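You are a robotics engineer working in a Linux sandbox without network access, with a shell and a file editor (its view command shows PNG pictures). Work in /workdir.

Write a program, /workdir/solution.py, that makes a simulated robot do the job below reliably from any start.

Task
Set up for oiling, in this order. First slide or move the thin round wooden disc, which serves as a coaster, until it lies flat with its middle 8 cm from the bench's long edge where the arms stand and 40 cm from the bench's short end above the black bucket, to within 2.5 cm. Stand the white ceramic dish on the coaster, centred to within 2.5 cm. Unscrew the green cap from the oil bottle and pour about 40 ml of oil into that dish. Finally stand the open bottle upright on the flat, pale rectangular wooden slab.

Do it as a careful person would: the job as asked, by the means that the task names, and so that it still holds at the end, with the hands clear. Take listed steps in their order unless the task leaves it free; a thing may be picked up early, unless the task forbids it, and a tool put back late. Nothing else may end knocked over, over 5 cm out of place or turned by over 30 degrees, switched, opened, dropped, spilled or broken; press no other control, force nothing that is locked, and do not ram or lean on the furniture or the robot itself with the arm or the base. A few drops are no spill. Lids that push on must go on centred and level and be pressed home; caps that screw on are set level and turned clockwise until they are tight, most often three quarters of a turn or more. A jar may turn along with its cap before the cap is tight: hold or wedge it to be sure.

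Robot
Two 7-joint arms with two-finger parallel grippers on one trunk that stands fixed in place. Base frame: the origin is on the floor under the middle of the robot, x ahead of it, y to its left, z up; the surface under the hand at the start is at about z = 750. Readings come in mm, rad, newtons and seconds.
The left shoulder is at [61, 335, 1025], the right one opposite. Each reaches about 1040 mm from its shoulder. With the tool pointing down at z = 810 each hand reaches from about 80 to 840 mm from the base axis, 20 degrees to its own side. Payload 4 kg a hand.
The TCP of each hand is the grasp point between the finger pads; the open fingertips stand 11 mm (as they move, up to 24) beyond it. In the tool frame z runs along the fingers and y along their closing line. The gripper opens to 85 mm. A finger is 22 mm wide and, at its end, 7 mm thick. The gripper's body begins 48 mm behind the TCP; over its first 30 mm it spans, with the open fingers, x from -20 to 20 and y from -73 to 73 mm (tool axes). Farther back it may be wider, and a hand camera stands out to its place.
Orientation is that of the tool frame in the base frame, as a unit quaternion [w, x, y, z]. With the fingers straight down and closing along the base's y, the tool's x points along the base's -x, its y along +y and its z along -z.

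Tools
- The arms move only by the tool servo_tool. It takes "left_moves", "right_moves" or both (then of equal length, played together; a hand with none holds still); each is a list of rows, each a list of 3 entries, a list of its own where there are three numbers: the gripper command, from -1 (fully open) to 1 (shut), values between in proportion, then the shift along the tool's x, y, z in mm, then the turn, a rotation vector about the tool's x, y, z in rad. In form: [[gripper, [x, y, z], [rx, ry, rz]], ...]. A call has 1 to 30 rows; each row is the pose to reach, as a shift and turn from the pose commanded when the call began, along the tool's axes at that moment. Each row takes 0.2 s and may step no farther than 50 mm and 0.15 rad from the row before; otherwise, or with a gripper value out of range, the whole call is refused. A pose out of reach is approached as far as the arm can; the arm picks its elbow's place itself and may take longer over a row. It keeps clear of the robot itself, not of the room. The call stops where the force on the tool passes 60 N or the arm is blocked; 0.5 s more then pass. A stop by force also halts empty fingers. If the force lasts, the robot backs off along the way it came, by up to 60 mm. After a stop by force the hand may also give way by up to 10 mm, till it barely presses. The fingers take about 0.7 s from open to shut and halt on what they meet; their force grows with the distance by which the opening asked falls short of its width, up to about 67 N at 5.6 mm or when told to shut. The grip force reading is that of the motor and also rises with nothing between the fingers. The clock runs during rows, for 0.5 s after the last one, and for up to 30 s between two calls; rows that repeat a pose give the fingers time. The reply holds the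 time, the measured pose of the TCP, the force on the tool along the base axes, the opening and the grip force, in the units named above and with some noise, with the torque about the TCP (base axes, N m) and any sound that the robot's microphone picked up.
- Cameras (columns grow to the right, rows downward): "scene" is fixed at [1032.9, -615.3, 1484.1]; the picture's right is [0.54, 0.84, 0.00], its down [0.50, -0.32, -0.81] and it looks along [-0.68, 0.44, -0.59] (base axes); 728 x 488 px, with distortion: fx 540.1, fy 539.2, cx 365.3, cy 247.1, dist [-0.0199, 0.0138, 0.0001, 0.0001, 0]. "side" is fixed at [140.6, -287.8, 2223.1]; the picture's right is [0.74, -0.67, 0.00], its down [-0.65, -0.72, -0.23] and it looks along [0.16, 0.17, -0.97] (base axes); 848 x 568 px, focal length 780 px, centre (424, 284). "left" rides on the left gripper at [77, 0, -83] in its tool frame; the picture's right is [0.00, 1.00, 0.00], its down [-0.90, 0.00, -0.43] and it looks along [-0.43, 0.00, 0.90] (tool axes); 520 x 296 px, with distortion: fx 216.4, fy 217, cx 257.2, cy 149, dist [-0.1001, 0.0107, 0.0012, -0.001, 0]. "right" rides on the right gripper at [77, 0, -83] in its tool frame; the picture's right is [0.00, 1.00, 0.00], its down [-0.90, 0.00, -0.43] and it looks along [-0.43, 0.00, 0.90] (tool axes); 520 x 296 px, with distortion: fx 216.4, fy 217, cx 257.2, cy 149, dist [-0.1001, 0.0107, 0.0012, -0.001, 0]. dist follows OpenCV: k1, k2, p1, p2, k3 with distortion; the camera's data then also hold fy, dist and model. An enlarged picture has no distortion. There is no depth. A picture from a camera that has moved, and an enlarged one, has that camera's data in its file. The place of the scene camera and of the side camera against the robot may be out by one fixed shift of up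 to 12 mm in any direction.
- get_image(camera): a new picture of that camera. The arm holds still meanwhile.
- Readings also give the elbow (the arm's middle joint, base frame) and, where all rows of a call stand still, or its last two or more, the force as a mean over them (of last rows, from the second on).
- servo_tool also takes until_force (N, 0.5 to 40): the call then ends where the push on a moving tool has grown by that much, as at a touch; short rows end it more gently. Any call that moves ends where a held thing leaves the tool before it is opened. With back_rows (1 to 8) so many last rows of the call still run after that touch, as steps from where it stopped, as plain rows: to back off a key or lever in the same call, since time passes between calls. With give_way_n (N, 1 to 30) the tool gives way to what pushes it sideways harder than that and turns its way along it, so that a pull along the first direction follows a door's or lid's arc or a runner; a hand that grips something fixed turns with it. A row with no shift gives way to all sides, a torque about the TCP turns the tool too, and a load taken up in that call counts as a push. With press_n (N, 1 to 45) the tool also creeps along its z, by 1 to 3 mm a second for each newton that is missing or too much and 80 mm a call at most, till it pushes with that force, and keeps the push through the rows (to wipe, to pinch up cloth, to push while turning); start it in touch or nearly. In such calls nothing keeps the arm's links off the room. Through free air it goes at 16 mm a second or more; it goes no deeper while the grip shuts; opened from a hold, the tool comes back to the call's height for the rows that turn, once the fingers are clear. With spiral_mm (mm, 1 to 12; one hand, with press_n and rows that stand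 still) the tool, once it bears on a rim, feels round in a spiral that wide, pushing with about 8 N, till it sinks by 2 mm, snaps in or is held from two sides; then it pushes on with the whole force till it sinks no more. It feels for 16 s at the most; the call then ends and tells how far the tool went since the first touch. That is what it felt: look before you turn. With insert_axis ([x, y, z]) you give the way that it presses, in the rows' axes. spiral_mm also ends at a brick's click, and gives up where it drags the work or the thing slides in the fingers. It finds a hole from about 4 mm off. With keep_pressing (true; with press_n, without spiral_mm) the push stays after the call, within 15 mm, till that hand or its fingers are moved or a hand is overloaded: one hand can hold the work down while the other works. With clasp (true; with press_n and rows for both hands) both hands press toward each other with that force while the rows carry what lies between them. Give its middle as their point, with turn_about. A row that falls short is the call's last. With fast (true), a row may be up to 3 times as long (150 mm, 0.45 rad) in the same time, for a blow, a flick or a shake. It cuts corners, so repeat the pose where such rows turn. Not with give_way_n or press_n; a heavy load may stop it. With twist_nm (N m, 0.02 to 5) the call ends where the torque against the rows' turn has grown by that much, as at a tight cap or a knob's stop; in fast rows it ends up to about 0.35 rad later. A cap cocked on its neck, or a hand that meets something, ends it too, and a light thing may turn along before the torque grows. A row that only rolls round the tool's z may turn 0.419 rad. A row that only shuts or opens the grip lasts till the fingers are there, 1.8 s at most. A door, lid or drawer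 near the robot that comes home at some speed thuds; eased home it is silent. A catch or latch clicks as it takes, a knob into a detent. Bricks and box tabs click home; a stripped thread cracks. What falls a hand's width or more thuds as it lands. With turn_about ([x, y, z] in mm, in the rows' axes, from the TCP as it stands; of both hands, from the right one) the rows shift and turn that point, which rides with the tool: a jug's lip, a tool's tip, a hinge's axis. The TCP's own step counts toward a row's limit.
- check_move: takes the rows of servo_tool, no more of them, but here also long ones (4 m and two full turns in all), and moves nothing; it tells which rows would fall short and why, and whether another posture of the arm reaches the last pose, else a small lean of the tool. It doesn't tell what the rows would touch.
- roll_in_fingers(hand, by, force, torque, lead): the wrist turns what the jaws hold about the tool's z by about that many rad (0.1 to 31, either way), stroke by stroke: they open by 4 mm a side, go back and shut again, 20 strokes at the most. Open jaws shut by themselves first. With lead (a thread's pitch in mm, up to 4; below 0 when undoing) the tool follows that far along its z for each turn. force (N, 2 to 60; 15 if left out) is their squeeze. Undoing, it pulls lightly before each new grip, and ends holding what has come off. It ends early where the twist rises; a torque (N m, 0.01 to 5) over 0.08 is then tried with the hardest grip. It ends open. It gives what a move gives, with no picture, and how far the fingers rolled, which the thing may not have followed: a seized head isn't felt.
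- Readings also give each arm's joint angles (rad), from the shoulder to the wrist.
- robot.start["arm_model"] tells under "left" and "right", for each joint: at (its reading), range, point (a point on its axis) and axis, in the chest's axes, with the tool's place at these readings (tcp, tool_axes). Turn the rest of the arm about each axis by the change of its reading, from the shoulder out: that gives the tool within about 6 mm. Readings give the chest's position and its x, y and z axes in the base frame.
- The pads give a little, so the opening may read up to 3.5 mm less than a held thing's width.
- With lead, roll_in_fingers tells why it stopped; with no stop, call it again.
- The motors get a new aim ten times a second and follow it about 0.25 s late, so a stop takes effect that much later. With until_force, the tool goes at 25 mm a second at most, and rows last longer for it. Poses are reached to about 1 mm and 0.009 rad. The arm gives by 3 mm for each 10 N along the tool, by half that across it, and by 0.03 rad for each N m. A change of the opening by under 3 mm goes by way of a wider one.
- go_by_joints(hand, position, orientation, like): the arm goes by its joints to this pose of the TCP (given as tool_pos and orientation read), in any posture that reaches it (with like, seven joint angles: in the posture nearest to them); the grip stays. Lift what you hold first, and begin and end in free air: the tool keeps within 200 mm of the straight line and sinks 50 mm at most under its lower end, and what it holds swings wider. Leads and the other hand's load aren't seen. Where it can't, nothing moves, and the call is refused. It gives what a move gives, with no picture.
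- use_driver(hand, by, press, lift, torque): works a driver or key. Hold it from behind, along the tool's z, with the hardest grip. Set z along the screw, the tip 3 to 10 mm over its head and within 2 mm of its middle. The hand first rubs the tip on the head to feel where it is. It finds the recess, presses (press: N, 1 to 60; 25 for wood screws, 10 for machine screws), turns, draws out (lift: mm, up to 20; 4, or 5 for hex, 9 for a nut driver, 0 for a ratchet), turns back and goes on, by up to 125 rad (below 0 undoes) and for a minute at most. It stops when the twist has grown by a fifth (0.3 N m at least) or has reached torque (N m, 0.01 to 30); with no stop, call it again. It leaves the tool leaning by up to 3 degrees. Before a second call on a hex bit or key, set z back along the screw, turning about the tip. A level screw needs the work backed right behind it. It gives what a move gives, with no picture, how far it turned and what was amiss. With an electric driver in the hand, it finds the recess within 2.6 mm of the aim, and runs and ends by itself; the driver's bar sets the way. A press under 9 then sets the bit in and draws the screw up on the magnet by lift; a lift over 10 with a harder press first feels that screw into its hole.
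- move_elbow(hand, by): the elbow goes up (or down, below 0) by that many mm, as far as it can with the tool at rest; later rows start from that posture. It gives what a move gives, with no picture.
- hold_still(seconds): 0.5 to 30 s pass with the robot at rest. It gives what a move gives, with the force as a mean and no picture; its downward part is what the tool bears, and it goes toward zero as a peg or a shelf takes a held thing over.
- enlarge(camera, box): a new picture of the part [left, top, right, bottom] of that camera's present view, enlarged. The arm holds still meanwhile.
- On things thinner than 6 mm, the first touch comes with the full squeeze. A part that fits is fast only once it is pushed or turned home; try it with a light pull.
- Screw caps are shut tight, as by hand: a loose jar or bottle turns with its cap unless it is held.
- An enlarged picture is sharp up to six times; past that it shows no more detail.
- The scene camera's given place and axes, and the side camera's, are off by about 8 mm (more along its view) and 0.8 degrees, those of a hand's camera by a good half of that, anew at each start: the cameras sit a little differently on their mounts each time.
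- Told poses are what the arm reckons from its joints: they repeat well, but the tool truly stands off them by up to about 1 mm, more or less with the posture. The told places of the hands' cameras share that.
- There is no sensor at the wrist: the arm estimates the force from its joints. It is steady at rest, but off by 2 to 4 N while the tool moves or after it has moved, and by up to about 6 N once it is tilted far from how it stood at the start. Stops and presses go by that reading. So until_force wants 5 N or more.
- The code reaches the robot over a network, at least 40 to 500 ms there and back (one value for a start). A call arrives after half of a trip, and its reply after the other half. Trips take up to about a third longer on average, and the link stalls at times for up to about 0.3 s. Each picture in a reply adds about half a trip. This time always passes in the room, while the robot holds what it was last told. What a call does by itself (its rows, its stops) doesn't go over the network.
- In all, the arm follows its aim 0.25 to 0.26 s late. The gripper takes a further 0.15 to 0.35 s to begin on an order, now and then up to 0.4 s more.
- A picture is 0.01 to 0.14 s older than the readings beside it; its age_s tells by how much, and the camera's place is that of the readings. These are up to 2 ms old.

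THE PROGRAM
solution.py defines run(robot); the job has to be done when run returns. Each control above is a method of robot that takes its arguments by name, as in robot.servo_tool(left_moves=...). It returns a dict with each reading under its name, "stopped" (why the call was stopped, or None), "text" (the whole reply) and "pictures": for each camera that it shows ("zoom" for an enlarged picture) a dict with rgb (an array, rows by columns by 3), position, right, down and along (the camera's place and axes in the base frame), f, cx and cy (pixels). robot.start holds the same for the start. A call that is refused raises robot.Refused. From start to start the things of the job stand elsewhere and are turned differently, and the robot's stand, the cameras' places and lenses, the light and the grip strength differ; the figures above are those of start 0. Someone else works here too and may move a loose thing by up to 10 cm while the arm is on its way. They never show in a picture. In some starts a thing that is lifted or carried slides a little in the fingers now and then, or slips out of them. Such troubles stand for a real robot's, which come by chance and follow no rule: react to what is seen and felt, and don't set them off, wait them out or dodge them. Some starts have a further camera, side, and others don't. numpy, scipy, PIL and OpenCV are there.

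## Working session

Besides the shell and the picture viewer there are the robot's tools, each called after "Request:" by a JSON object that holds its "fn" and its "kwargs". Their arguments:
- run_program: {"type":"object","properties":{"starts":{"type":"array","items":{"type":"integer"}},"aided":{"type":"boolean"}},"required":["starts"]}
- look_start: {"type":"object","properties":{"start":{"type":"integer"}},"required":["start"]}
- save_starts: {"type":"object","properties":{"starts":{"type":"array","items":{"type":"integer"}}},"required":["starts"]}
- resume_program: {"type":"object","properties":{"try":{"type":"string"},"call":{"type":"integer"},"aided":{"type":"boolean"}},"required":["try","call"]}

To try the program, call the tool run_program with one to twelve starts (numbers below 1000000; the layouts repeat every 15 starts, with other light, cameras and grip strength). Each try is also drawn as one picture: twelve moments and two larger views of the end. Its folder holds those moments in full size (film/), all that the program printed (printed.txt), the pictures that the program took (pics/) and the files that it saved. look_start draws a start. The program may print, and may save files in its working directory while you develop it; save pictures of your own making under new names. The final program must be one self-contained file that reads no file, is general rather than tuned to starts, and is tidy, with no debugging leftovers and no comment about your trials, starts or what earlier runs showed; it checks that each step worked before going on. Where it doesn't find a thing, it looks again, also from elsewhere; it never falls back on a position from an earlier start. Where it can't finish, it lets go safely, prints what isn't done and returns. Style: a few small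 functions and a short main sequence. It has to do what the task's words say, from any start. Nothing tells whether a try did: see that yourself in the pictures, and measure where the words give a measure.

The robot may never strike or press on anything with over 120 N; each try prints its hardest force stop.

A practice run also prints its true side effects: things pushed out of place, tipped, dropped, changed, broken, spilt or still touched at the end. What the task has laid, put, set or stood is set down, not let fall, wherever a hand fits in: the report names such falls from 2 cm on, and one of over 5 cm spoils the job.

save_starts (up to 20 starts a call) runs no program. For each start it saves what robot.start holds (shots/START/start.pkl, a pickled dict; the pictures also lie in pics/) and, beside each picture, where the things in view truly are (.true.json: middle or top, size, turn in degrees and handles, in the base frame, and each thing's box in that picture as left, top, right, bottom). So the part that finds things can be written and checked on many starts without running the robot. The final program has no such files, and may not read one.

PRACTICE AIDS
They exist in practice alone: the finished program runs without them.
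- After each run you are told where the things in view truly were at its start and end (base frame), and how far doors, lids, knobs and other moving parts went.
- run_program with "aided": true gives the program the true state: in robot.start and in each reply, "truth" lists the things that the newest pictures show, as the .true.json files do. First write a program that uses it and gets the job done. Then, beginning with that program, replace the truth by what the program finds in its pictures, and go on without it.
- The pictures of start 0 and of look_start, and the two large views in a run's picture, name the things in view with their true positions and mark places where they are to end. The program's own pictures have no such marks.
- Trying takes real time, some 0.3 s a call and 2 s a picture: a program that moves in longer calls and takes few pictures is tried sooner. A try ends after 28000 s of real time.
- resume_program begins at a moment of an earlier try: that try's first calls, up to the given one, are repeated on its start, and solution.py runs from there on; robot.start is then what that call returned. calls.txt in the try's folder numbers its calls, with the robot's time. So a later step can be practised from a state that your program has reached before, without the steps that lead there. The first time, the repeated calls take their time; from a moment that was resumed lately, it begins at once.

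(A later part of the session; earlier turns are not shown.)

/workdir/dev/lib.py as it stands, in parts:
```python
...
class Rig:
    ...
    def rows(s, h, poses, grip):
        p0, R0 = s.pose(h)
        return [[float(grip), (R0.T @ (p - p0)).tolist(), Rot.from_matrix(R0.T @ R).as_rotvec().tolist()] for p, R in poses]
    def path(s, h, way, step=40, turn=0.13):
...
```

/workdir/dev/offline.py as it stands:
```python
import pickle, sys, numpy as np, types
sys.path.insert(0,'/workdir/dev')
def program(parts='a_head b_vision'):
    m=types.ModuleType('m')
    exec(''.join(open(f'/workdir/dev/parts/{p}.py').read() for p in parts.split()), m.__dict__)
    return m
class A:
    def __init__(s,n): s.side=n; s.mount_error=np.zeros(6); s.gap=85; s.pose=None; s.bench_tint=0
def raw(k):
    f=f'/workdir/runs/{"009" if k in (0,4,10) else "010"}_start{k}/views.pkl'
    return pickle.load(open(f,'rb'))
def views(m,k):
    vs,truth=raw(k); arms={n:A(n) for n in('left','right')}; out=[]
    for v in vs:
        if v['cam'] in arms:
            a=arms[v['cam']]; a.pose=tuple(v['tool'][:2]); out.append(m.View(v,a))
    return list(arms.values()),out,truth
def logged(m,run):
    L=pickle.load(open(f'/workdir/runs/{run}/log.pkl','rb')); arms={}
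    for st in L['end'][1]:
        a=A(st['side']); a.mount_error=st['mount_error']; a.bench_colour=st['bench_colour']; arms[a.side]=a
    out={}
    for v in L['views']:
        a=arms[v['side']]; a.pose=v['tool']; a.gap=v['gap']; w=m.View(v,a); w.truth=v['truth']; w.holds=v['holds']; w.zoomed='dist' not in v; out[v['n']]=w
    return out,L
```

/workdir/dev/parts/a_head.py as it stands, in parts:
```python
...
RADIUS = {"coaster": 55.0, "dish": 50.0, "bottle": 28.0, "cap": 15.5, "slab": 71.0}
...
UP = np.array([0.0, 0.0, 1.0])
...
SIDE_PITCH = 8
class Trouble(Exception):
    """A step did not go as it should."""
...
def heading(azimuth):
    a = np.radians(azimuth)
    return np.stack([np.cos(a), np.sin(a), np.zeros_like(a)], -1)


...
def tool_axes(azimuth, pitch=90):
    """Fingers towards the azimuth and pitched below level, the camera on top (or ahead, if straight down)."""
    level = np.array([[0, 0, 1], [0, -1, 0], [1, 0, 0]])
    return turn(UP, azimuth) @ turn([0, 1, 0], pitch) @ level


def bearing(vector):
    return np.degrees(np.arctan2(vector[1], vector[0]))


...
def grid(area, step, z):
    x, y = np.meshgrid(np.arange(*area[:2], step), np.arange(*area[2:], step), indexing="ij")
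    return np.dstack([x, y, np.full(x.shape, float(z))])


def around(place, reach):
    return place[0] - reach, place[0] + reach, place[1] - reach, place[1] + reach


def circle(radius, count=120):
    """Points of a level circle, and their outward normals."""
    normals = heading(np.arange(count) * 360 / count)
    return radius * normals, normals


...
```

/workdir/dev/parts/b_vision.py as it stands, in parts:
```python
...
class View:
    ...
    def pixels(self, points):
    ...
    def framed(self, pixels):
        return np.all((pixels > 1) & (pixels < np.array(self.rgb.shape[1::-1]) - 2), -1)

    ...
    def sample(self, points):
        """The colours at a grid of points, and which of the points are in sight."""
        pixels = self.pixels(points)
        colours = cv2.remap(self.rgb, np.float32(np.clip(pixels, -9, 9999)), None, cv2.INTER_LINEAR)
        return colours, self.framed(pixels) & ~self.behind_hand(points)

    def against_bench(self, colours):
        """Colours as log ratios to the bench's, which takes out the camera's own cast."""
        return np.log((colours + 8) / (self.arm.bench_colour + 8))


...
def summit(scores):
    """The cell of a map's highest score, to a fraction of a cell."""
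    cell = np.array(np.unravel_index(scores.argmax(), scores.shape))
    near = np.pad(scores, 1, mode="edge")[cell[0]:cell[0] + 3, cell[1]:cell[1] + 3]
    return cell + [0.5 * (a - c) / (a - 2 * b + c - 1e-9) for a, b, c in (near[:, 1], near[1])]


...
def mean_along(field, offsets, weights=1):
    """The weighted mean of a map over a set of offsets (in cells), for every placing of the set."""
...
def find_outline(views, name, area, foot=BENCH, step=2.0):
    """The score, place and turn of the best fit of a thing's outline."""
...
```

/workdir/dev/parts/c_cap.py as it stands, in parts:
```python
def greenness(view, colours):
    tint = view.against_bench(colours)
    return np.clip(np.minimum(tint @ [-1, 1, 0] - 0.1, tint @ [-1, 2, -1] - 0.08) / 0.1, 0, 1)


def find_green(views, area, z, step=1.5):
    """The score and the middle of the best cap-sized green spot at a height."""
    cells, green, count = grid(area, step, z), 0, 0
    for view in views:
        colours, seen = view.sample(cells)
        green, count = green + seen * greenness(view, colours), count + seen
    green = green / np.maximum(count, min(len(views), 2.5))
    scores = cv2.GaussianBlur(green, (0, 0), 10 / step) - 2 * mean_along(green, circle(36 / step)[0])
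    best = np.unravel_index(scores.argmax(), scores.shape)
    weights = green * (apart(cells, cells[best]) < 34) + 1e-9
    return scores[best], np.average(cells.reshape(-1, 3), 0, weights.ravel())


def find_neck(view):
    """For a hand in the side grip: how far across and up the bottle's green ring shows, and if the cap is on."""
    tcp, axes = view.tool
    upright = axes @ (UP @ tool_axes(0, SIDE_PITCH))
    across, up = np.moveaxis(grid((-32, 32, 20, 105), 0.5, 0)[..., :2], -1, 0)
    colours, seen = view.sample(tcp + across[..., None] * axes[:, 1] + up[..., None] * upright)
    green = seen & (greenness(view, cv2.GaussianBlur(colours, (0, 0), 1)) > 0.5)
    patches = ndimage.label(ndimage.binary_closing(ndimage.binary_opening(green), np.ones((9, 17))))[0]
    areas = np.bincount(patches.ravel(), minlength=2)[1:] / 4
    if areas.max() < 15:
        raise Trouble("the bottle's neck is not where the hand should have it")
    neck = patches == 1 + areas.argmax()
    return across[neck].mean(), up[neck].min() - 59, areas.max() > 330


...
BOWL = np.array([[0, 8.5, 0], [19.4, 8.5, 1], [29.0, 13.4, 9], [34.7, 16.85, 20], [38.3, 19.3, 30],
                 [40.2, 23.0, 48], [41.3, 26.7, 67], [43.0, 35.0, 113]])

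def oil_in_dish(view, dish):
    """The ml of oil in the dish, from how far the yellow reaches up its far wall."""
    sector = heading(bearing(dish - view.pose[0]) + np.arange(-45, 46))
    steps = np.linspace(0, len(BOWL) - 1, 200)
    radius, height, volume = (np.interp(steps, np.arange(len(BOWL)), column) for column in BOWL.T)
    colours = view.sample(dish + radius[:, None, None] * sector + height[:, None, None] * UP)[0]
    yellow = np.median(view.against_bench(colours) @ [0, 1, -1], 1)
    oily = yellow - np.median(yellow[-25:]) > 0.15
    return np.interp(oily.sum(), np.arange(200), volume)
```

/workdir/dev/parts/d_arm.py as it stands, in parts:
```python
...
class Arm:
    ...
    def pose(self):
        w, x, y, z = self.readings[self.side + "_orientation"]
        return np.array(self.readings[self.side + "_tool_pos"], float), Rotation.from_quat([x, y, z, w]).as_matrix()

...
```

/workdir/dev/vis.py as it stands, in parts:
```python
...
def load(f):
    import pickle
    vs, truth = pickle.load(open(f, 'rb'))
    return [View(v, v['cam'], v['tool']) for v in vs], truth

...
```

Request:
{"fn": "run_program", "kwargs": {"starts": [1,10,11,13], "aided": true}}

```text
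start 1: the program ran to its end; ended at 316 s after 220 calls; force stops 0; side effects: none; picture: runs/013_start1/film.png
truly, at the start (base frame, mm): thin plinth middle [645.0, -180.0, 765.0], turned 179.0 degrees; carving bench top [710.0, -300.0, 750.0], turned -90.0 degrees; oil dish middle [755.0, 152.0, 771.0], turned 81.0 degrees; oil bottle middle [607.0, 110.0, 829.0], turned -107.0 degrees; square plinth middle [564.0, -35.0, 762.0], turned -87.0 degrees; oil bottle cap middle [607.0, 110.0, 903.0], turned -107.0 degrees; wax cake middle [690.0, 260.0, 759.0], turned -90.0 degrees; paint brush middle [790.0, 330.0, 757.0], turned 0.0 degrees
truly, at the end (base frame, mm): thin plinth middle [441.0, -20.0, 765.0], turned 179.0 degrees; carving bench top [710.0, -300.0, 750.0], turned -90.0 degrees; oil dish middle [443.0, -23.0, 801.0], turned 41.0 degrees; oil bottle middle [564.0, -39.0, 854.0], turned -114.0 degrees; square plinth middle [564.0, -35.0, 762.0], turned -87.0 degrees; oil bottle cap middle [662.0, -33.0, 758.0], turned 27.0 degrees; wax cake middle [690.0, 260.0, 759.0], turned -90.0 degrees; sanding block middle [720.0, -370.0, 766.0], turned -82.0 degrees; small torso blank middle [911.0, -38.0, 778.0], turned 74.0 degrees; pale torso blank middle [864.0, -191.0, 782.0], turned 96.0 degrees
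EXC Trouble('the bottle does not stand in the middle of the slab')
end t 315.9 calls 220

start 10: the program ran to its end; ended at 378 s after 224 calls; force stops 0; side effects: none; picture: runs/013_start10/film.png
truly, at the start (base frame, mm): thin plinth middle [539.0, -325.0, 765.0], turned -55.0 degrees; carving bench top [560.0, -400.0, 750.0], turned -90.0 degrees; oil dish middle [866.0, 208.0, 771.0], turned -165.0 degrees; oil bottle middle [473.0, -68.0, 829.0], turned 59.0 degrees; square plinth middle [591.0, -19.0, 762.0], turned 175.0 degrees; oil bottle cap middle [473.0, -68.0, 903.0], turned 59.0 degrees; pale torso blank middle [714.0, -291.0, 782.0], turned 96.0 degrees; sanding block middle [570.0, -470.0, 766.0], turned -82.0 degrees; wax cake middle [540.0, 160.0, 759.0], turned -90.0 degrees; paint brush middle [640.0, 230.0, 757.0], turned 0.0 degrees; small torso blank middle [761.0, -139.0, 778.0], turned 74.0 degrees; sandpaper sheet middle [690.0, -480.0, 750.0], its own corners [[648.0, -436.0, 750.0], [634.0, -504.0, 750.0], [732.0, -525.0, 750.0], [746.0, -456.0, 750.0]], 100% lying open
truly, at the end (base frame, mm): thin plinth middle [292.0, -122.0, 765.0], turned -56.0 degrees; carving bench top [560.0, -400.0, 750.0], turned -90.0 degrees; oil dish middle [294.0, -124.0, 801.0], turned -155.0 degrees; oil bottle middle [589.0, -18.0, 854.0], turned 60.0 degrees; square plinth middle [591.0, -19.0, 762.0], turned 175.0 degrees; wax cake middle [540.0, 160.0, 759.0], turned -90.0 degrees; paint brush middle [640.0, 230.0, 757.0], turned 0.0 degrees; sanding block middle [570.0, -470.0, 766.0], turned -82.0 degrees
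end t 377.9 calls 224

start 11: the program ran to its end; ended at 64 s after 27 calls; force stops 0; side effects: none; picture: runs/013_start11/film.png
truly, at the start (base frame, mm): thin plinth middle [470.0, -213.0, 765.0], turned 166.0 degrees; carving bench top [710.0, -300.0, 750.0], turned -90.0 degrees; oil dish middle [941.0, 253.0, 771.0], turned -180.0 degrees; oil bottle middle [434.0, 316.0, 829.0], turned 160.0 degrees; square plinth middle [755.0, 143.0, 762.0], turned 135.0 degrees; oil bottle cap middle [434.0, 316.0, 903.0], turned 160.0 degrees
truly, at the end (base frame, mm): thin plinth middle [434.0, -128.0, 765.0], turned 165.0 degrees; carving bench top [710.0, -300.0, 750.0], turned -90.0 degrees; oil dish middle [941.0, 253.0, 771.0], turned -180.0 degrees; oil bottle middle [434.0, 316.0, 829.0], turned 160.0 degrees; square plinth middle [755.0, 143.0, 762.0], turned 135.0 degrees; oil bottle cap middle [434.0, 316.0, 903.0], turned 160.0 degrees; sanding block middle [720.0, -370.0, 766.0], turned -82.0 degrees; pale torso blank middle [864.0, -191.0, 782.0], turned 96.0 degrees; sandpaper sheet middle [840.0, -380.0, 750.0], its own corners [[798.0, -336.0, 750.0], [784.0, -404.0, 750.0], [882.0, -425.0, 750.0], [896.0, -356.0, 750.0]], 100% lying open; pencil middle [750.0, -540.0, 754.0], turned -76.0 degrees
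EXC Trouble('the fingers did not meet the coaster')
end t 64.0 calls 27

start 13: the program ran to its end; ended at 362 s after 241 calls; force stops 0; side effects: none; picture: runs/013_start13/film.png
truly, at the start (base frame, mm): thin plinth middle [547.0, -57.0, 765.0], turned -96.0 degrees; carving bench top [710.0, -350.0, 750.0], turned -90.0 degrees; oil dish middle [694.0, 84.0, 771.0], turned -179.0 degrees; oil bottle middle [794.0, 67.0, 829.0], turned -109.0 degrees; square plinth middle [662.0, -244.0, 762.0], turned -95.0 degrees; oil bottle cap middle [794.0, 67.0, 903.0], turned -109.0 degrees; wax cake middle [690.0, 210.0, 759.0], turned -90.0 degrees
truly, at the end (base frame, mm): thin plinth middle [443.0, -71.0, 765.0], turned -96.0 degrees; carving bench top [710.0, -350.0, 750.0], turned -90.0 degrees; oil dish middle [445.0, -73.0, 801.0], turned -171.0 degrees; oil bottle middle [662.0, -246.0, 854.0], turned -154.0 degrees; square plinth middle [662.0, -244.0, 762.0], turned -95.0 degrees; wax cake middle [690.0, 210.0, 759.0], turned -90.0 degrees; paint brush middle [790.0, 280.0, 757.0], turned 0.0 degrees
end t 361.8 calls 241
```

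```bash
cd /workdir; tail -n +11 runs/013_start11/log.txt | head -16 | cut -c1-200; cat runs/013_start11/calls.txt | tail -8; sed -n '/== pour/,$p' runs/013_start1/log.txt | grep -v "^  File\|^    [~a-z]" | cut -c1-150; for s in 10 13; do grep oil_in runs/013_start$s/log.txt | awk '{printf "%s@%s ", $4, $8}'; echo; done
```

```text
== slide the coaster to its place # 21 t 42.9
   # 21 best_grip coaster [ 469.6 -213.6  750. ] az 30 z -1.00 cam 30
   # 23 find_outline coaster 0.70 [ 470.  -213.4  750. ] 0
     locate coaster found [-0.  -0.4]
   # 25 find_outline coaster 0.68 [ 470.  -213.5  750. ] 0
     locate coaster found [ 0.  -0.5]
      truth thin plinth [470.0, -213.0, 765.0] -> [448.0, -160.0, 765.0] tilt 0
      truth thin plinth [448.0, -160.0, 765.0] -> [434.0, -128.0, 765.0] tilt 0
EXC Trouble('the fingers did not meet the coaster')
Traceback (most recent call last):
  File "solution.py", line 973, in run
    try: _run(robot)
         ~~~~^^^^^^^
  File "solution.py", line 917, in run
    step(job)
    ~~~~^^^^^
20 42.9 s servo_tool
21 43.2 s get_image
22 57.5 s servo_tool
23 57.8 s get_image
24 59.4 s servo_tool
25 59.7 s get_image
26 61.6 s servo_tool
27 64.0 s servo_tool
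== pour the oil # 82 t 194.1
   # 84 find_outline dish 0.51 [439.7 -14.2 750. ] 0
   # 84 find_outline dish 0.67 [442.6 -25.5 780. ] 0
     locate dish found [-0.4 -2.5]
   # 86 oil_in_dish 0.0 t 198.7 tilt 0.1 0.990
      truth oil bottle [512.0, 118.0, 829.0] -> [512.0, 118.0, 859.0] tilt 0
   # 88 find_neck 3.1 -2.0 False
   # 88 route [518 102 857] [532  71 861] [545  41 865] [559  10 868] [572 -20 872]
      truth oil bottle [511.0, 118.0, 859.0] -> [580.0, -35.0, 877.0] tilt 0
   # 90 find_neck 5.2 -2.0 False
      truth oil bottle [580.0, -35.0, 877.0] -> [522.0, -29.0, 876.0] tilt 50
   # 93 oil_in_dish 0.0 t 208.9 tilt 50.2 0.643
   # 96 oil_in_dish 0.0 t 210.9 tilt 52.8 0.609
   # 99 oil_in_dish 0.0 t 212.8 tilt 54.7 0.584
   # 102 oil_in_dish 0.0 t 214.9 tilt 57.2 0.549
   # 105 oil_in_dish 0.0 t 216.9 tilt 58.6 0.529
   # 108 oil_in_dish 0.0 t 218.8 tilt 61.1 0.494
   # 111 oil_in_dish 0.0 t 220.8 tilt 63.4 0.461
   # 114 oil_in_dish 0.0 t 222.8 tilt 64.9 0.439
   # 117 oil_in_dish 0.0 t 224.8 tilt 67.6 0.399
   # 120 oil_in_dish 0.0 t 226.7 tilt 69.5 0.371
   # 123 oil_in_dish 0.0 t 228.8 tilt 71.7 0.337
   # 126 oil_in_dish 0.0 t 230.7 tilt 73.7 0.309
   # 129 oil_in_dish 0.0 t 232.7 tilt 76.3 0.271
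   # 132 oil_in_dish 0.0 t 234.7 tilt 78.5 0.241
   # 135 oil_in_dish 0.0 t 236.6 tilt 80.9 0.209
   # 138 oil_in_dish 0.0 t 238.6 tilt 84.5 0.169
   # 141 oil_in_dish 0.0 t 240.6 tilt 90.0 0.136
   # 144 oil_in_dish 0.0 t 242.6 tilt 90.0 0.101
   # 147 oil_in_dish 3.4 t 244.5 tilt 90.0 0.075
   # 149 oil_in_dish 5.4 t 245.7 tilt 90.0 0.075
   # 152 oil_in_dish 8.5 t 247.7 tilt 90.0 0.063
   # 154 oil_in_dish 9.8 t 248.9 tilt 90.0 0.063
   # 157 oil_in_dish 14.9 t 250.9 tilt 90.0 0.052
   # 159 oil_in_dish 16.8 t 252.1 tilt 90.0 0.052
   # 162 oil_in_dish 18.3 t 254.1 tilt 90.0 0.051
   # 165 oil_in_dish 22.7 t 256.1 tilt 90.0 0.037
   # 167 oil_in_dish 24.8 t 257.3 tilt 90.0 0.037
   # 170 oil_in_dish 27.3 t 259.2 tilt 90.0 0.037
   # 173 oil_in_dish 28.7 t 261.2 tilt 90.0 0.027
   # 176 oil_in_dish 32.7 t 263.2 tilt 90.0 0.018
   # 178 oil_in_dish 33.3 t 264.4 tilt 90.0 0.018
   # 181 oil_in_dish 38.4 t 266.4 tilt 90.0 0.018
   # 184 oil_in_dish 32.7 t 271.2 tilt 87.9 0.145
   # 187 oil_in_dish 32.7 t 273.7 tilt 90.0 0.020
   # 190 oil_in_dish 46.0 t 275.6 tilt 90.0 0.007
   # 193 oil_in_dish 36.5 t 280.5 tilt 87.4 0.146
   # 196 oil_in_dish 47.3 t 282.9 tilt 90.0 0.004
   # 199 oil_in_dish 39.0 t 287.8 tilt 88.1 0.143
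      truth oil bottle [533.0, -31.0, 874.0] -> [555.0, -33.0, 877.0] tilt 25
      truth oil bottle [555.0, -33.0, 877.0] -> [579.0, -35.0, 877.0] tilt 0
== stand the bottle on the slab # 201 t 295.5
   # 203 find_outline slab 0.35 [620.5  56.2 750. ] 72
     locate slab found [56.5 91.2]
   # 205 find_neck 4.6 -2.0 False
   # 205 best_grip bottle [620.5  56.2 775. ] az -70 z -0.14 cam -70
   # 205 route [585 -22 873] [590  -8 872] [596   5 870] [602  18 869] [608  31 868] [614  45 867] [620  58 865]
      truth oil bottle [579.0, -35.0, 877.0] -> [620.0, 59.0, 868.0] tilt 0
   # 207 find_neck 3.2 -1.5 False
   # 208 find_outline slab 0.68 [563.9 -41.  750. ] 93
     locate slab found [-0.1 -6. ]
   # 210 find_outline slab 0.67 [564.7 -41.  750. ] 93
     locate slab found [ 0.7 -6. ]
   # 212 find_neck 2.7 -1.5 False
   # 212 best_grip bottle [564.7 -41.  775. ] az -75 z -0.14 cam -75
   # 212 route [611  44 865] [604  30 865] [596  16 865] [588   3 865] [580 -11 865] [572 -25 865] [564 -39 865]
      truth oil bottle [619.0, 58.0, 868.0] -> [564.0, -39.0, 869.0] tilt 0
   # 214 find_neck 5.7 -1.5 False
   # 215 find_outline slab 0.39 [564.2 -43.1 750. ] 93
     locate slab found [ 0.2 -8.1]
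      truth oil bottle [564.0, -39.0, 869.0] -> [564.0, -39.0, 854.0] tilt 0
   # 216 left servo_tool STOP stopped in row 8 (left hand): the force on the tool changed by as much as was asked; the commanded pose now lies on the 
   # 220 find_green 0.27 [591.6  26.6 914. ]
     locate bottle found [27.6 65.6]
EXC Trouble('the bottle does not stand in the middle of the slab')
Traceback (most recent call last):
<run_path>.Trouble: the bottle does not stand in the middle of the slab

end t 315.9 calls 220
0.0@0.0 0.0@50.7 0.0@52.9 0.0@54.8 0.0@56.9 0.0@59.2 0.0@60.6 0.0@63.5 0.0@65.0 0.0@67.4 0.0@69.2 0.0@71.7 0.0@73.9 0.0@76.1 0.0@78.7 0.0@81.1 0.0@84.1 0.0@90.0 0.0@90.0 5.4@90.0 7.6@90.0 11.0@90.0 14.5@90.0 16.0@90.0 19.1@90.0 19.5@90.0 22.7@90.0 24.1@90.0 25.9@90.0 28.3@90.0 30.2@90.0 35.9@90.0 33.3@86.6 43.5@90.0 34.0@86.3 44.1@90.0 35.9@86.3 45.4@90.0 36.5@85.2 46.6@90.0 38.4@85.7 
0.0@0.3 0.0@50.2 0.0@53.2 0.0@54.9 0.0@56.6 0.0@59.0 0.0@61.0 0.0@63.1 0.0@65.2 0.0@67.2 0.0@69.6 0.0@71.7 0.0@73.8 0.0@76.1 0.0@78.4 0.0@81.4 0.0@84.3 0.0@90.0 0.0@90.0 4.5@90.0 6.5@90.0 9.8@90.0 14.1@90.0 16.8@90.0 17.2@90.0 18.7@90.0 21.7@90.0 22.4@90.0 23.8@90.0 26.9@90.0 27.6@90.0 29.7@90.0 33.3@90.0 36.5@90.0 32.1@86.3 32.7@90.0 43.5@90.0 34.6@88.0 44.7@90.0 35.2@89.2 35.9@90.0 35.9@87.4 45.4@90.0 37.1@87.0 37.8@90.0 37.8@86.5 46.6@90.0 39.0@88.4 
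```

View /workdir/runs/013_start10/film.png

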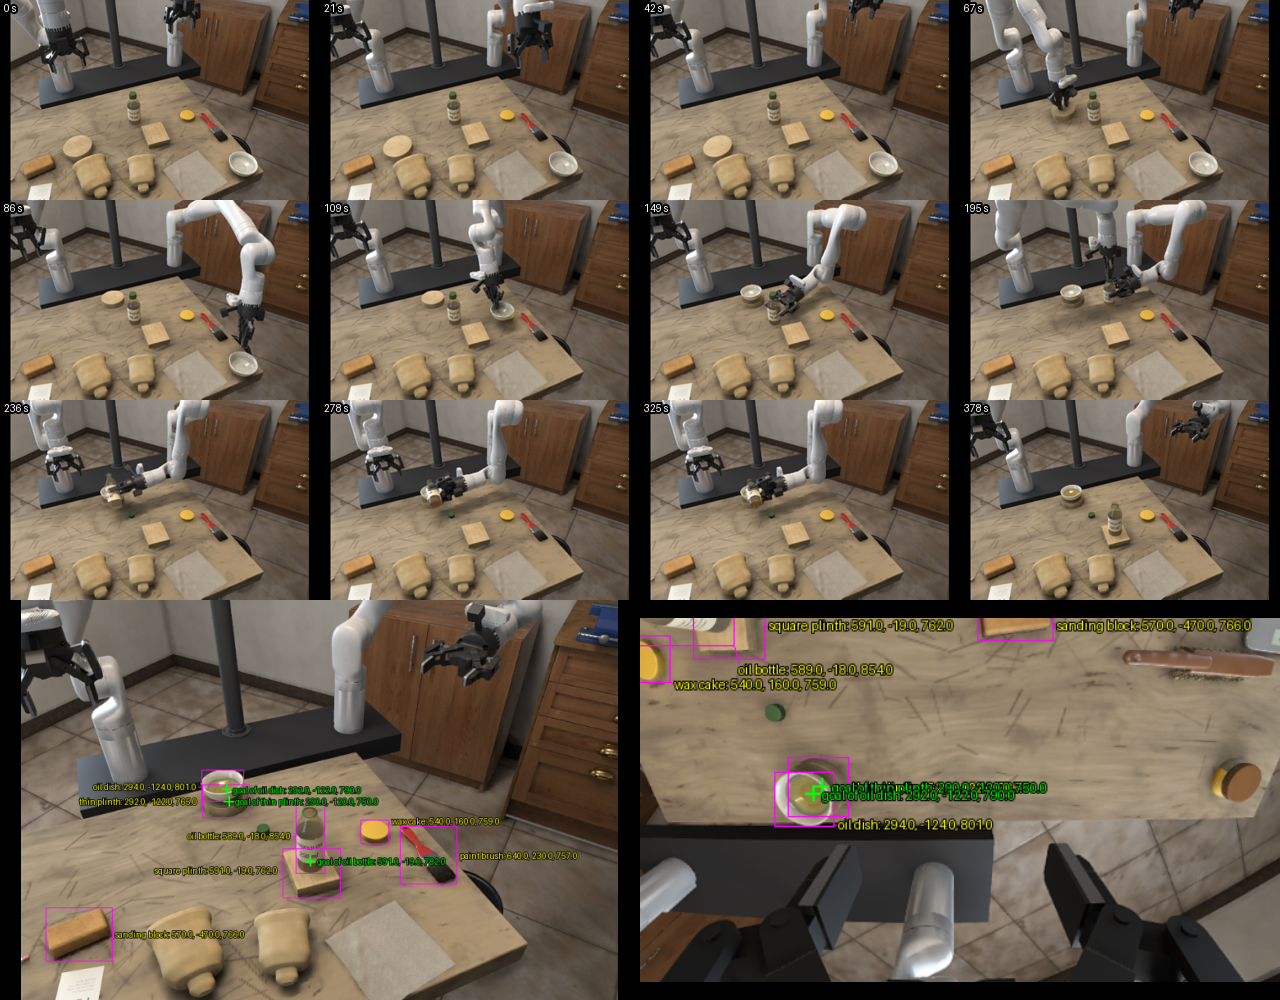

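```bash
cd /workdir; cat > /tmp/t8.py <<'E'
import sys; sys.path.insert(0,'/workdir/dev')
from offline import *
import cv2
m=program('a_head b_vision c_cap'); rows=[]
for run in ('013_start1','013_start10','013_start13'):
    V,L=logged(m,run); Z=[v for v in V.values() if v.zoomed]; print(Z[0].rgb.shape,Z[0].lens)
    rows.append(np.hstack([cv2.resize(Z[i].rgb,(480,360)) for i in (0,20,-2,-1)]))
cv2.imwrite('/workdir/my/m.png',np.uint8(np.vstack(rows)[...,::-1]))
E
python /tmp/t8.py
```

```text
(295, 520, 3) [[443.2   0.  672.1]
 [  0.  443.2 245.8]
 [  0.    0.    1. ]]
(295, 520, 3) [[447.1   0.  658.6]
 [  0.  447.1 243.1]
 [  0.    0.    1. ]]
(295, 520, 3) [[446.1   0.  669.4]
 [  0.  446.1 230.2]
 [  0.    0.    1. ]]
```

View /workdir/my/m.png

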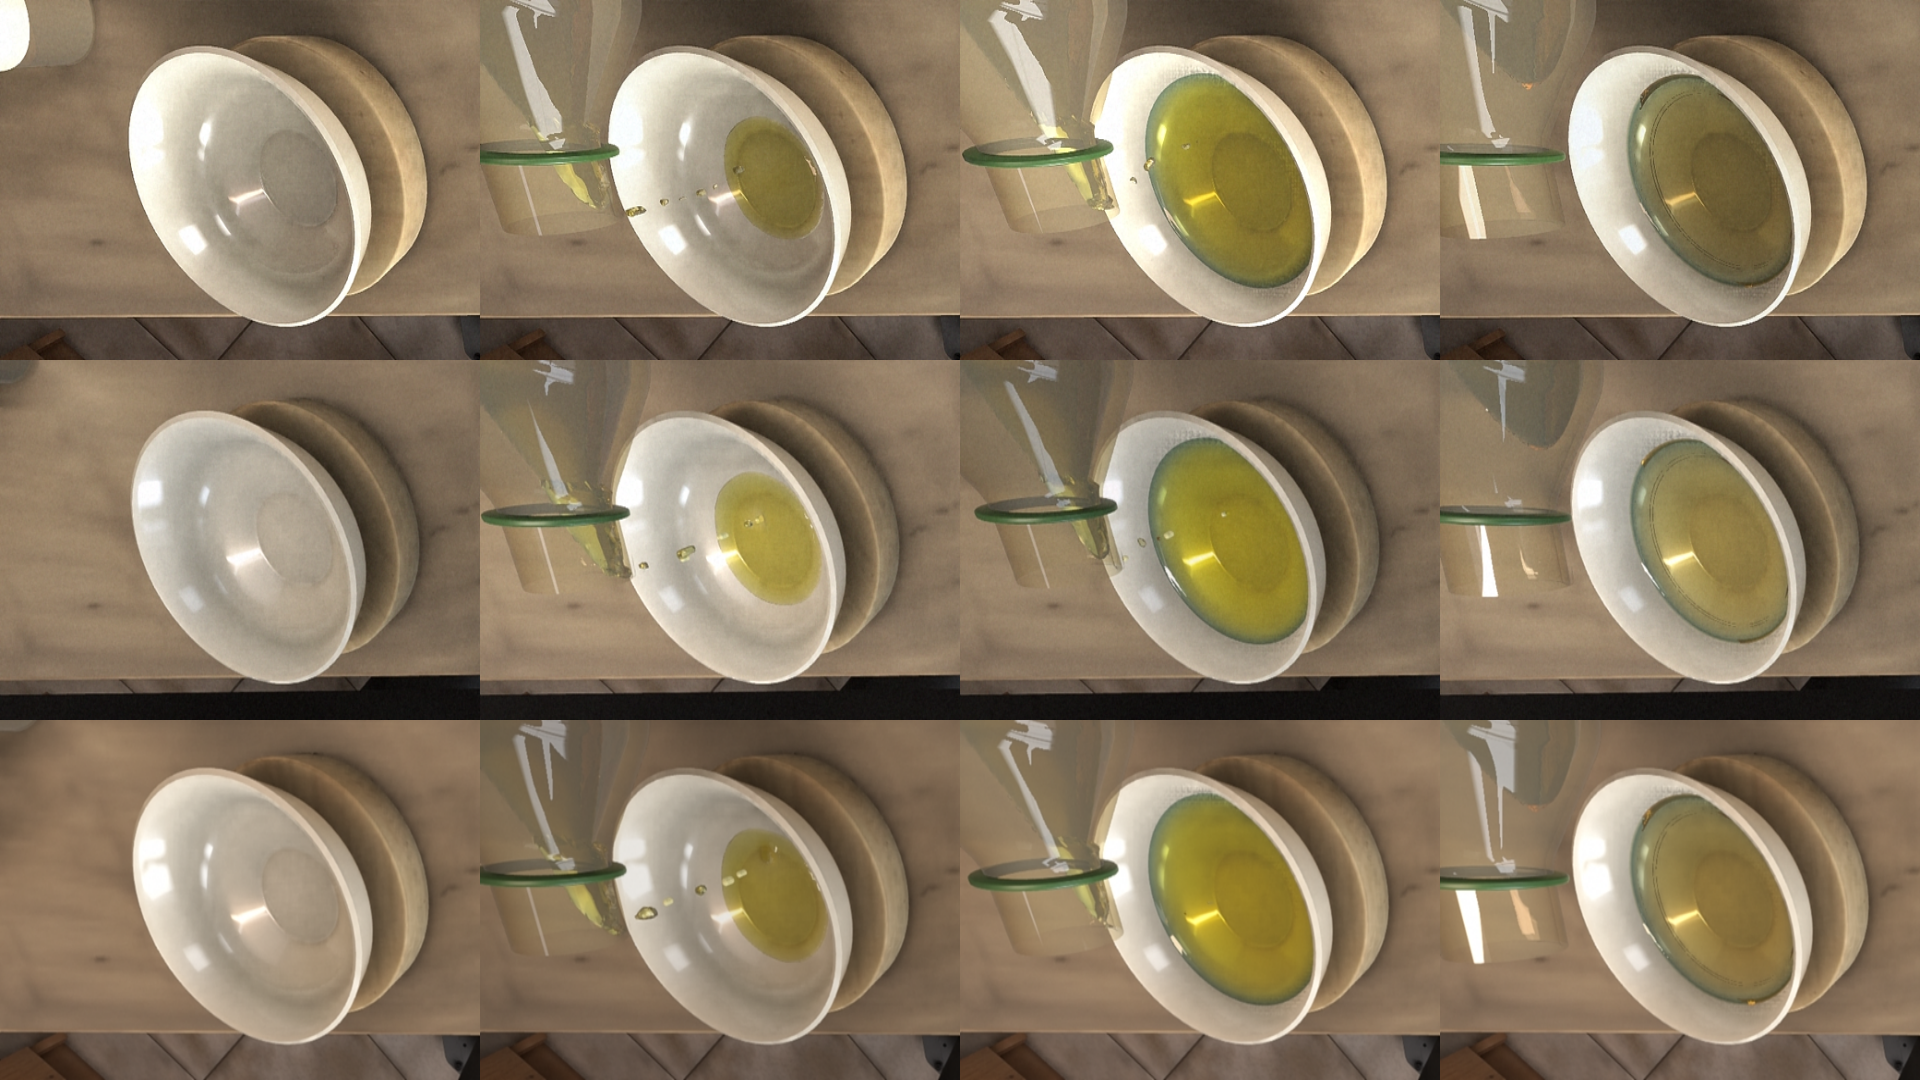

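```bash
cd /workdir; python - <<'E'
s=open('dev/parts/c_cap.py').read()
i=s.index('def oil_in_dish')
s=s[:i]+'''def far_side(view, dish, radius, height):
    """The colours on the dish's far side, in rings of these radii and heights."""
    sector = heading(bearing(dish - view.pose[0]) + np.arange(-50, 51))
    return view.sample(dish + radius[:, None, None] * sector + height[:, None, None] * UP)[0]


def steepest_rise(colours):
    """The ring, to a fraction, at which the colours turn to white most sharply."""
    rise = np.gradient(cv2.GaussianBlur(colours @ [1, 1, 2], (0, 0), 2), axis=0)
    return np.median(rise.argmax(0))


def centre_dish(view, dish):
    """The dish's place, moved along the line of sight so that its far rim agrees with this very view."""
    radius = np.arange(55, 45, -0.1)
    rim = 55 - 0.1 * steepest_rise(far_side(view, dish, radius, np.full(len(radius), 40)))
    return dish + (rim - RADIUS["dish"]) / 0.9 * heading(bearing(dish - view.pose[0]))


def oil_in_dish(view, dish):
    """The ml of oil in the dish, from how far its edge has climbed the far wall."""
    along = np.append(0, np.cumsum(np.linalg.norm(np.diff(BOWL[:, :2], axis=0), axis=1)))
    radius, height, volume = (np.interp(np.arange(0, along[-1], 0.2), along, column) for column in BOWL.T)
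    colours = far_side(view, dish, radius, height)
    yellow = np.median(view.against_bench(colours) @ [0, 1, -1], 1)
    oily = np.sum(yellow > np.median(yellow[-25:]) + 0.2)
    if oily < 25:
        return 0.0
    return volume[oily - 25 + int(steepest_rise(colours[oily - 25:oily + 45]))]

'''
i=s.index('def find_green'); j=s.index('def find_neck')
s=s[:i]+'''def find_green(views, area, foot, capped, step=1.5):
    """The score and the place of the bottle that best fits a green cap, or else the green ring under it."""
    cells, green, count = grid(area, step, foot + (150 if capped else 139)), 0, 0
    for view in views:
        colours, seen = view.sample(cells)
        green, count = green + seen * greenness(view, colours), count + seen
    green = green / np.maximum(count, min(len(views), 2.5))
    inner, ring, outer, far = (mean_along(green, circle(radius / step)[0]) for radius in (5, 14, 23, 36))
    scores = cv2.GaussianBlur(green, (0, 0), 10 / step) - 2 * far if capped else ring - inner - outer
    return scores.max(), np.append(cells[0, 0, :2] + step * summit(scores), foot)


'''+s[j:]
s=s.replace('''def find_neck(view):
    """For a hand in the side grip: how far across and up the bottle's green ring shows, and if the cap is on."""
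    tcp, axes = view.tool
    upright = axes @ (UP @ tool_axes(0, SIDE_PITCH))
    across, up = np.moveaxis(grid((-32, 32, 20, 105), 0.5, 0)[..., :2], -1, 0)
    colours, seen = view.sample(tcp + across[..., None] * axes[:, 1] + up[..., None] * upright)
''','''def find_neck(view, foot):
    """From the side: how far across and up the green ring is off that of a bottle here, and if the cap is on."""
    across, up = np.moveaxis(grid((-32, 32, 95, 180), 0.5, 0)[..., :2], -1, 0)
    colours, seen = view.sample(foot + across[..., None] * view.tool[1][:, 1] + up[..., None] * UP)
''').replace('''        raise Trouble("the bottle's neck is not where the hand should have it")
''','''        return np.inf, np.inf, None
''').replace('up[neck].min() - 59','up[neck].min() - 134')
open('dev/parts/c_cap.py','w').write(s)
E
cat > /tmp/t8.py <<'E'
import sys; sys.path.insert(0,'/workdir/dev')
from offline import *
import cv2
np.set_printoptions(precision=1, suppress=True, linewidth=200)
m=program('a_head b_vision c_cap'); rows=[]
for run in ('013_start1','013_start10','013_start13'):
    V,L=logged(m,run); Z=[v for v in V.values() if v.zoomed]
    d=L['end'][0]['places']['dish']; c=m.centre_dish(Z[0],d)
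    print(c-d, m.centre_dish(Z[0],c)-c, m.centre_dish(Z[0],d+[1,-2,0])-c, m.find_outline([Z[0]],'dish',m.around(d,70),780,0.5)[1]-d)
    print(np.array([m.oil_in_dish(z,c) for z in Z[15:]]))
    for n,v in V.items():
        if n>75 and not v.zoomed:
            b=np.array(v.truth['oil bottle']['centre'])-[0,0,79]
            if v.framed(v.pixels(b+[0,0,139])) and v.truth['oil bottle']['tilt']<3 and v.pose[0][2]>b[2]+200:
                s,p=m.find_green([v],m.around(b,190),b[2],False); print('  ring',n,v.arm.side,round(s,2),p-b)
cal=pickle.load(open('/workdir/my/cal.pkl','rb'))
for k in range(15):
    arms,vs,t=views(m,k)
    for a,c in zip(arms,cal[k]): a.mount_error,a.bench_colour=c
    b=np.array(t['oil bottle']['centre'][:2]+[750.]); cx,cy=t['carving bench']['top'][0]-350,t['carving bench']['top'][1]+680
    area=(cx-10,cx+720,cy-1000,cy+10)
    s,p=m.find_green(vs,area,750,True); print(k,f'{s:.2f}',(p-b)[:2], 'false ring', round(m.find_green(vs,area,750,False)[0],2),end=' | ')
E
python /tmp/t8.py
```

```text
[ 0.1 -0.2  0. ] [0. 0. 0.] [0.4 0.1 0. ] [ 0.6 -0.6  0. ]
[ 0.   0.   0.   0.   3.1  5.3  8.6 10.  15.3 17.3 18.6 22.7 25.4 27.7 29.1 34.3 34.3 39.5 43.  43.9 51.2 47.3 54.1 50.2]
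  ring 215 right 0.63 [ 1.  -0.5  0. ]
  ring 220 left 0.26 [ 0.  -2.4  0. ]
[-0.3  1.   0. ] [0. 0. 0.] [0.4 0.  0. ] [0.1 0.1 0. ]
[ 0.   0.   0.   0.   4.9  7.1  9.7 13.7 14.3 18.  18.3 21.3 22.2 24.5 26.8 28.6 32.6 37.8 44.7 40.4 45.6 41.3 46.5 42.1 48.2 43.9]
  ring 212 right 0.11 [71.4 27.7  0. ]
  ring 217 right 0.94 [1.1 0.7 0. ]
  ring 222 left 0.76 [-0.1 -0.   0. ]
[ 0.1 -0.4  0. ] [0. 0. 0.] [0.3 0.2 0. ] [ 0.1 -1.5  0. ]
[ 0.   0.   0.   0.   4.7  6.6 10.  14.3 17.  17.3 19.3 21.7 23.1 25.  28.2 28.6 31.8 34.3 38.7 43.9 43.9 50.2 46.5 51.2 46.5 46.5 47.3 52.2 48.2 49.2 49.2 54.1 50.2]
  ring 234 right 0.87 [1.8 0.8 0. ]
  ring 239 left 0.57 [-0.5 -0.3  0. ]
0 0.79 [-0.7  3.4] false ring 0.12 | 1 0.77 [-0.6 -1.5] false ring 0.05 | 2 0.71 [-0.6  0.1] false ring 0.08 | 3 0.80 [-2.5  3.5] false ring 0.09 | 4 0.50 [ 0.4 -0.7] false ring 0.16 | 5 0.75 [ 0.1 -0.3] false ring 0.12 | 6 0.85 [0.7 0.9] false ring 0.11 | 7 0.65 [-2.7  1.6] false ring 0.07 | 8 0.76 [2.6 3.6] false ring 0.05 | 9 0.78 [-1.7 -0.7] false ring 0.13 | 10 0.75 [ 0.  -1.7] false ring 0.15 | 11 0.70 [ 0.7 -1.3] false ring 0.03 | 12 0.80 [-0.5 -0. ] false ring 0.11 | 13 0.79 [0.3 0.4] false ring 0.09 | 14 0.72 [-0.1  0.7] false ring 0.11 | 
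```

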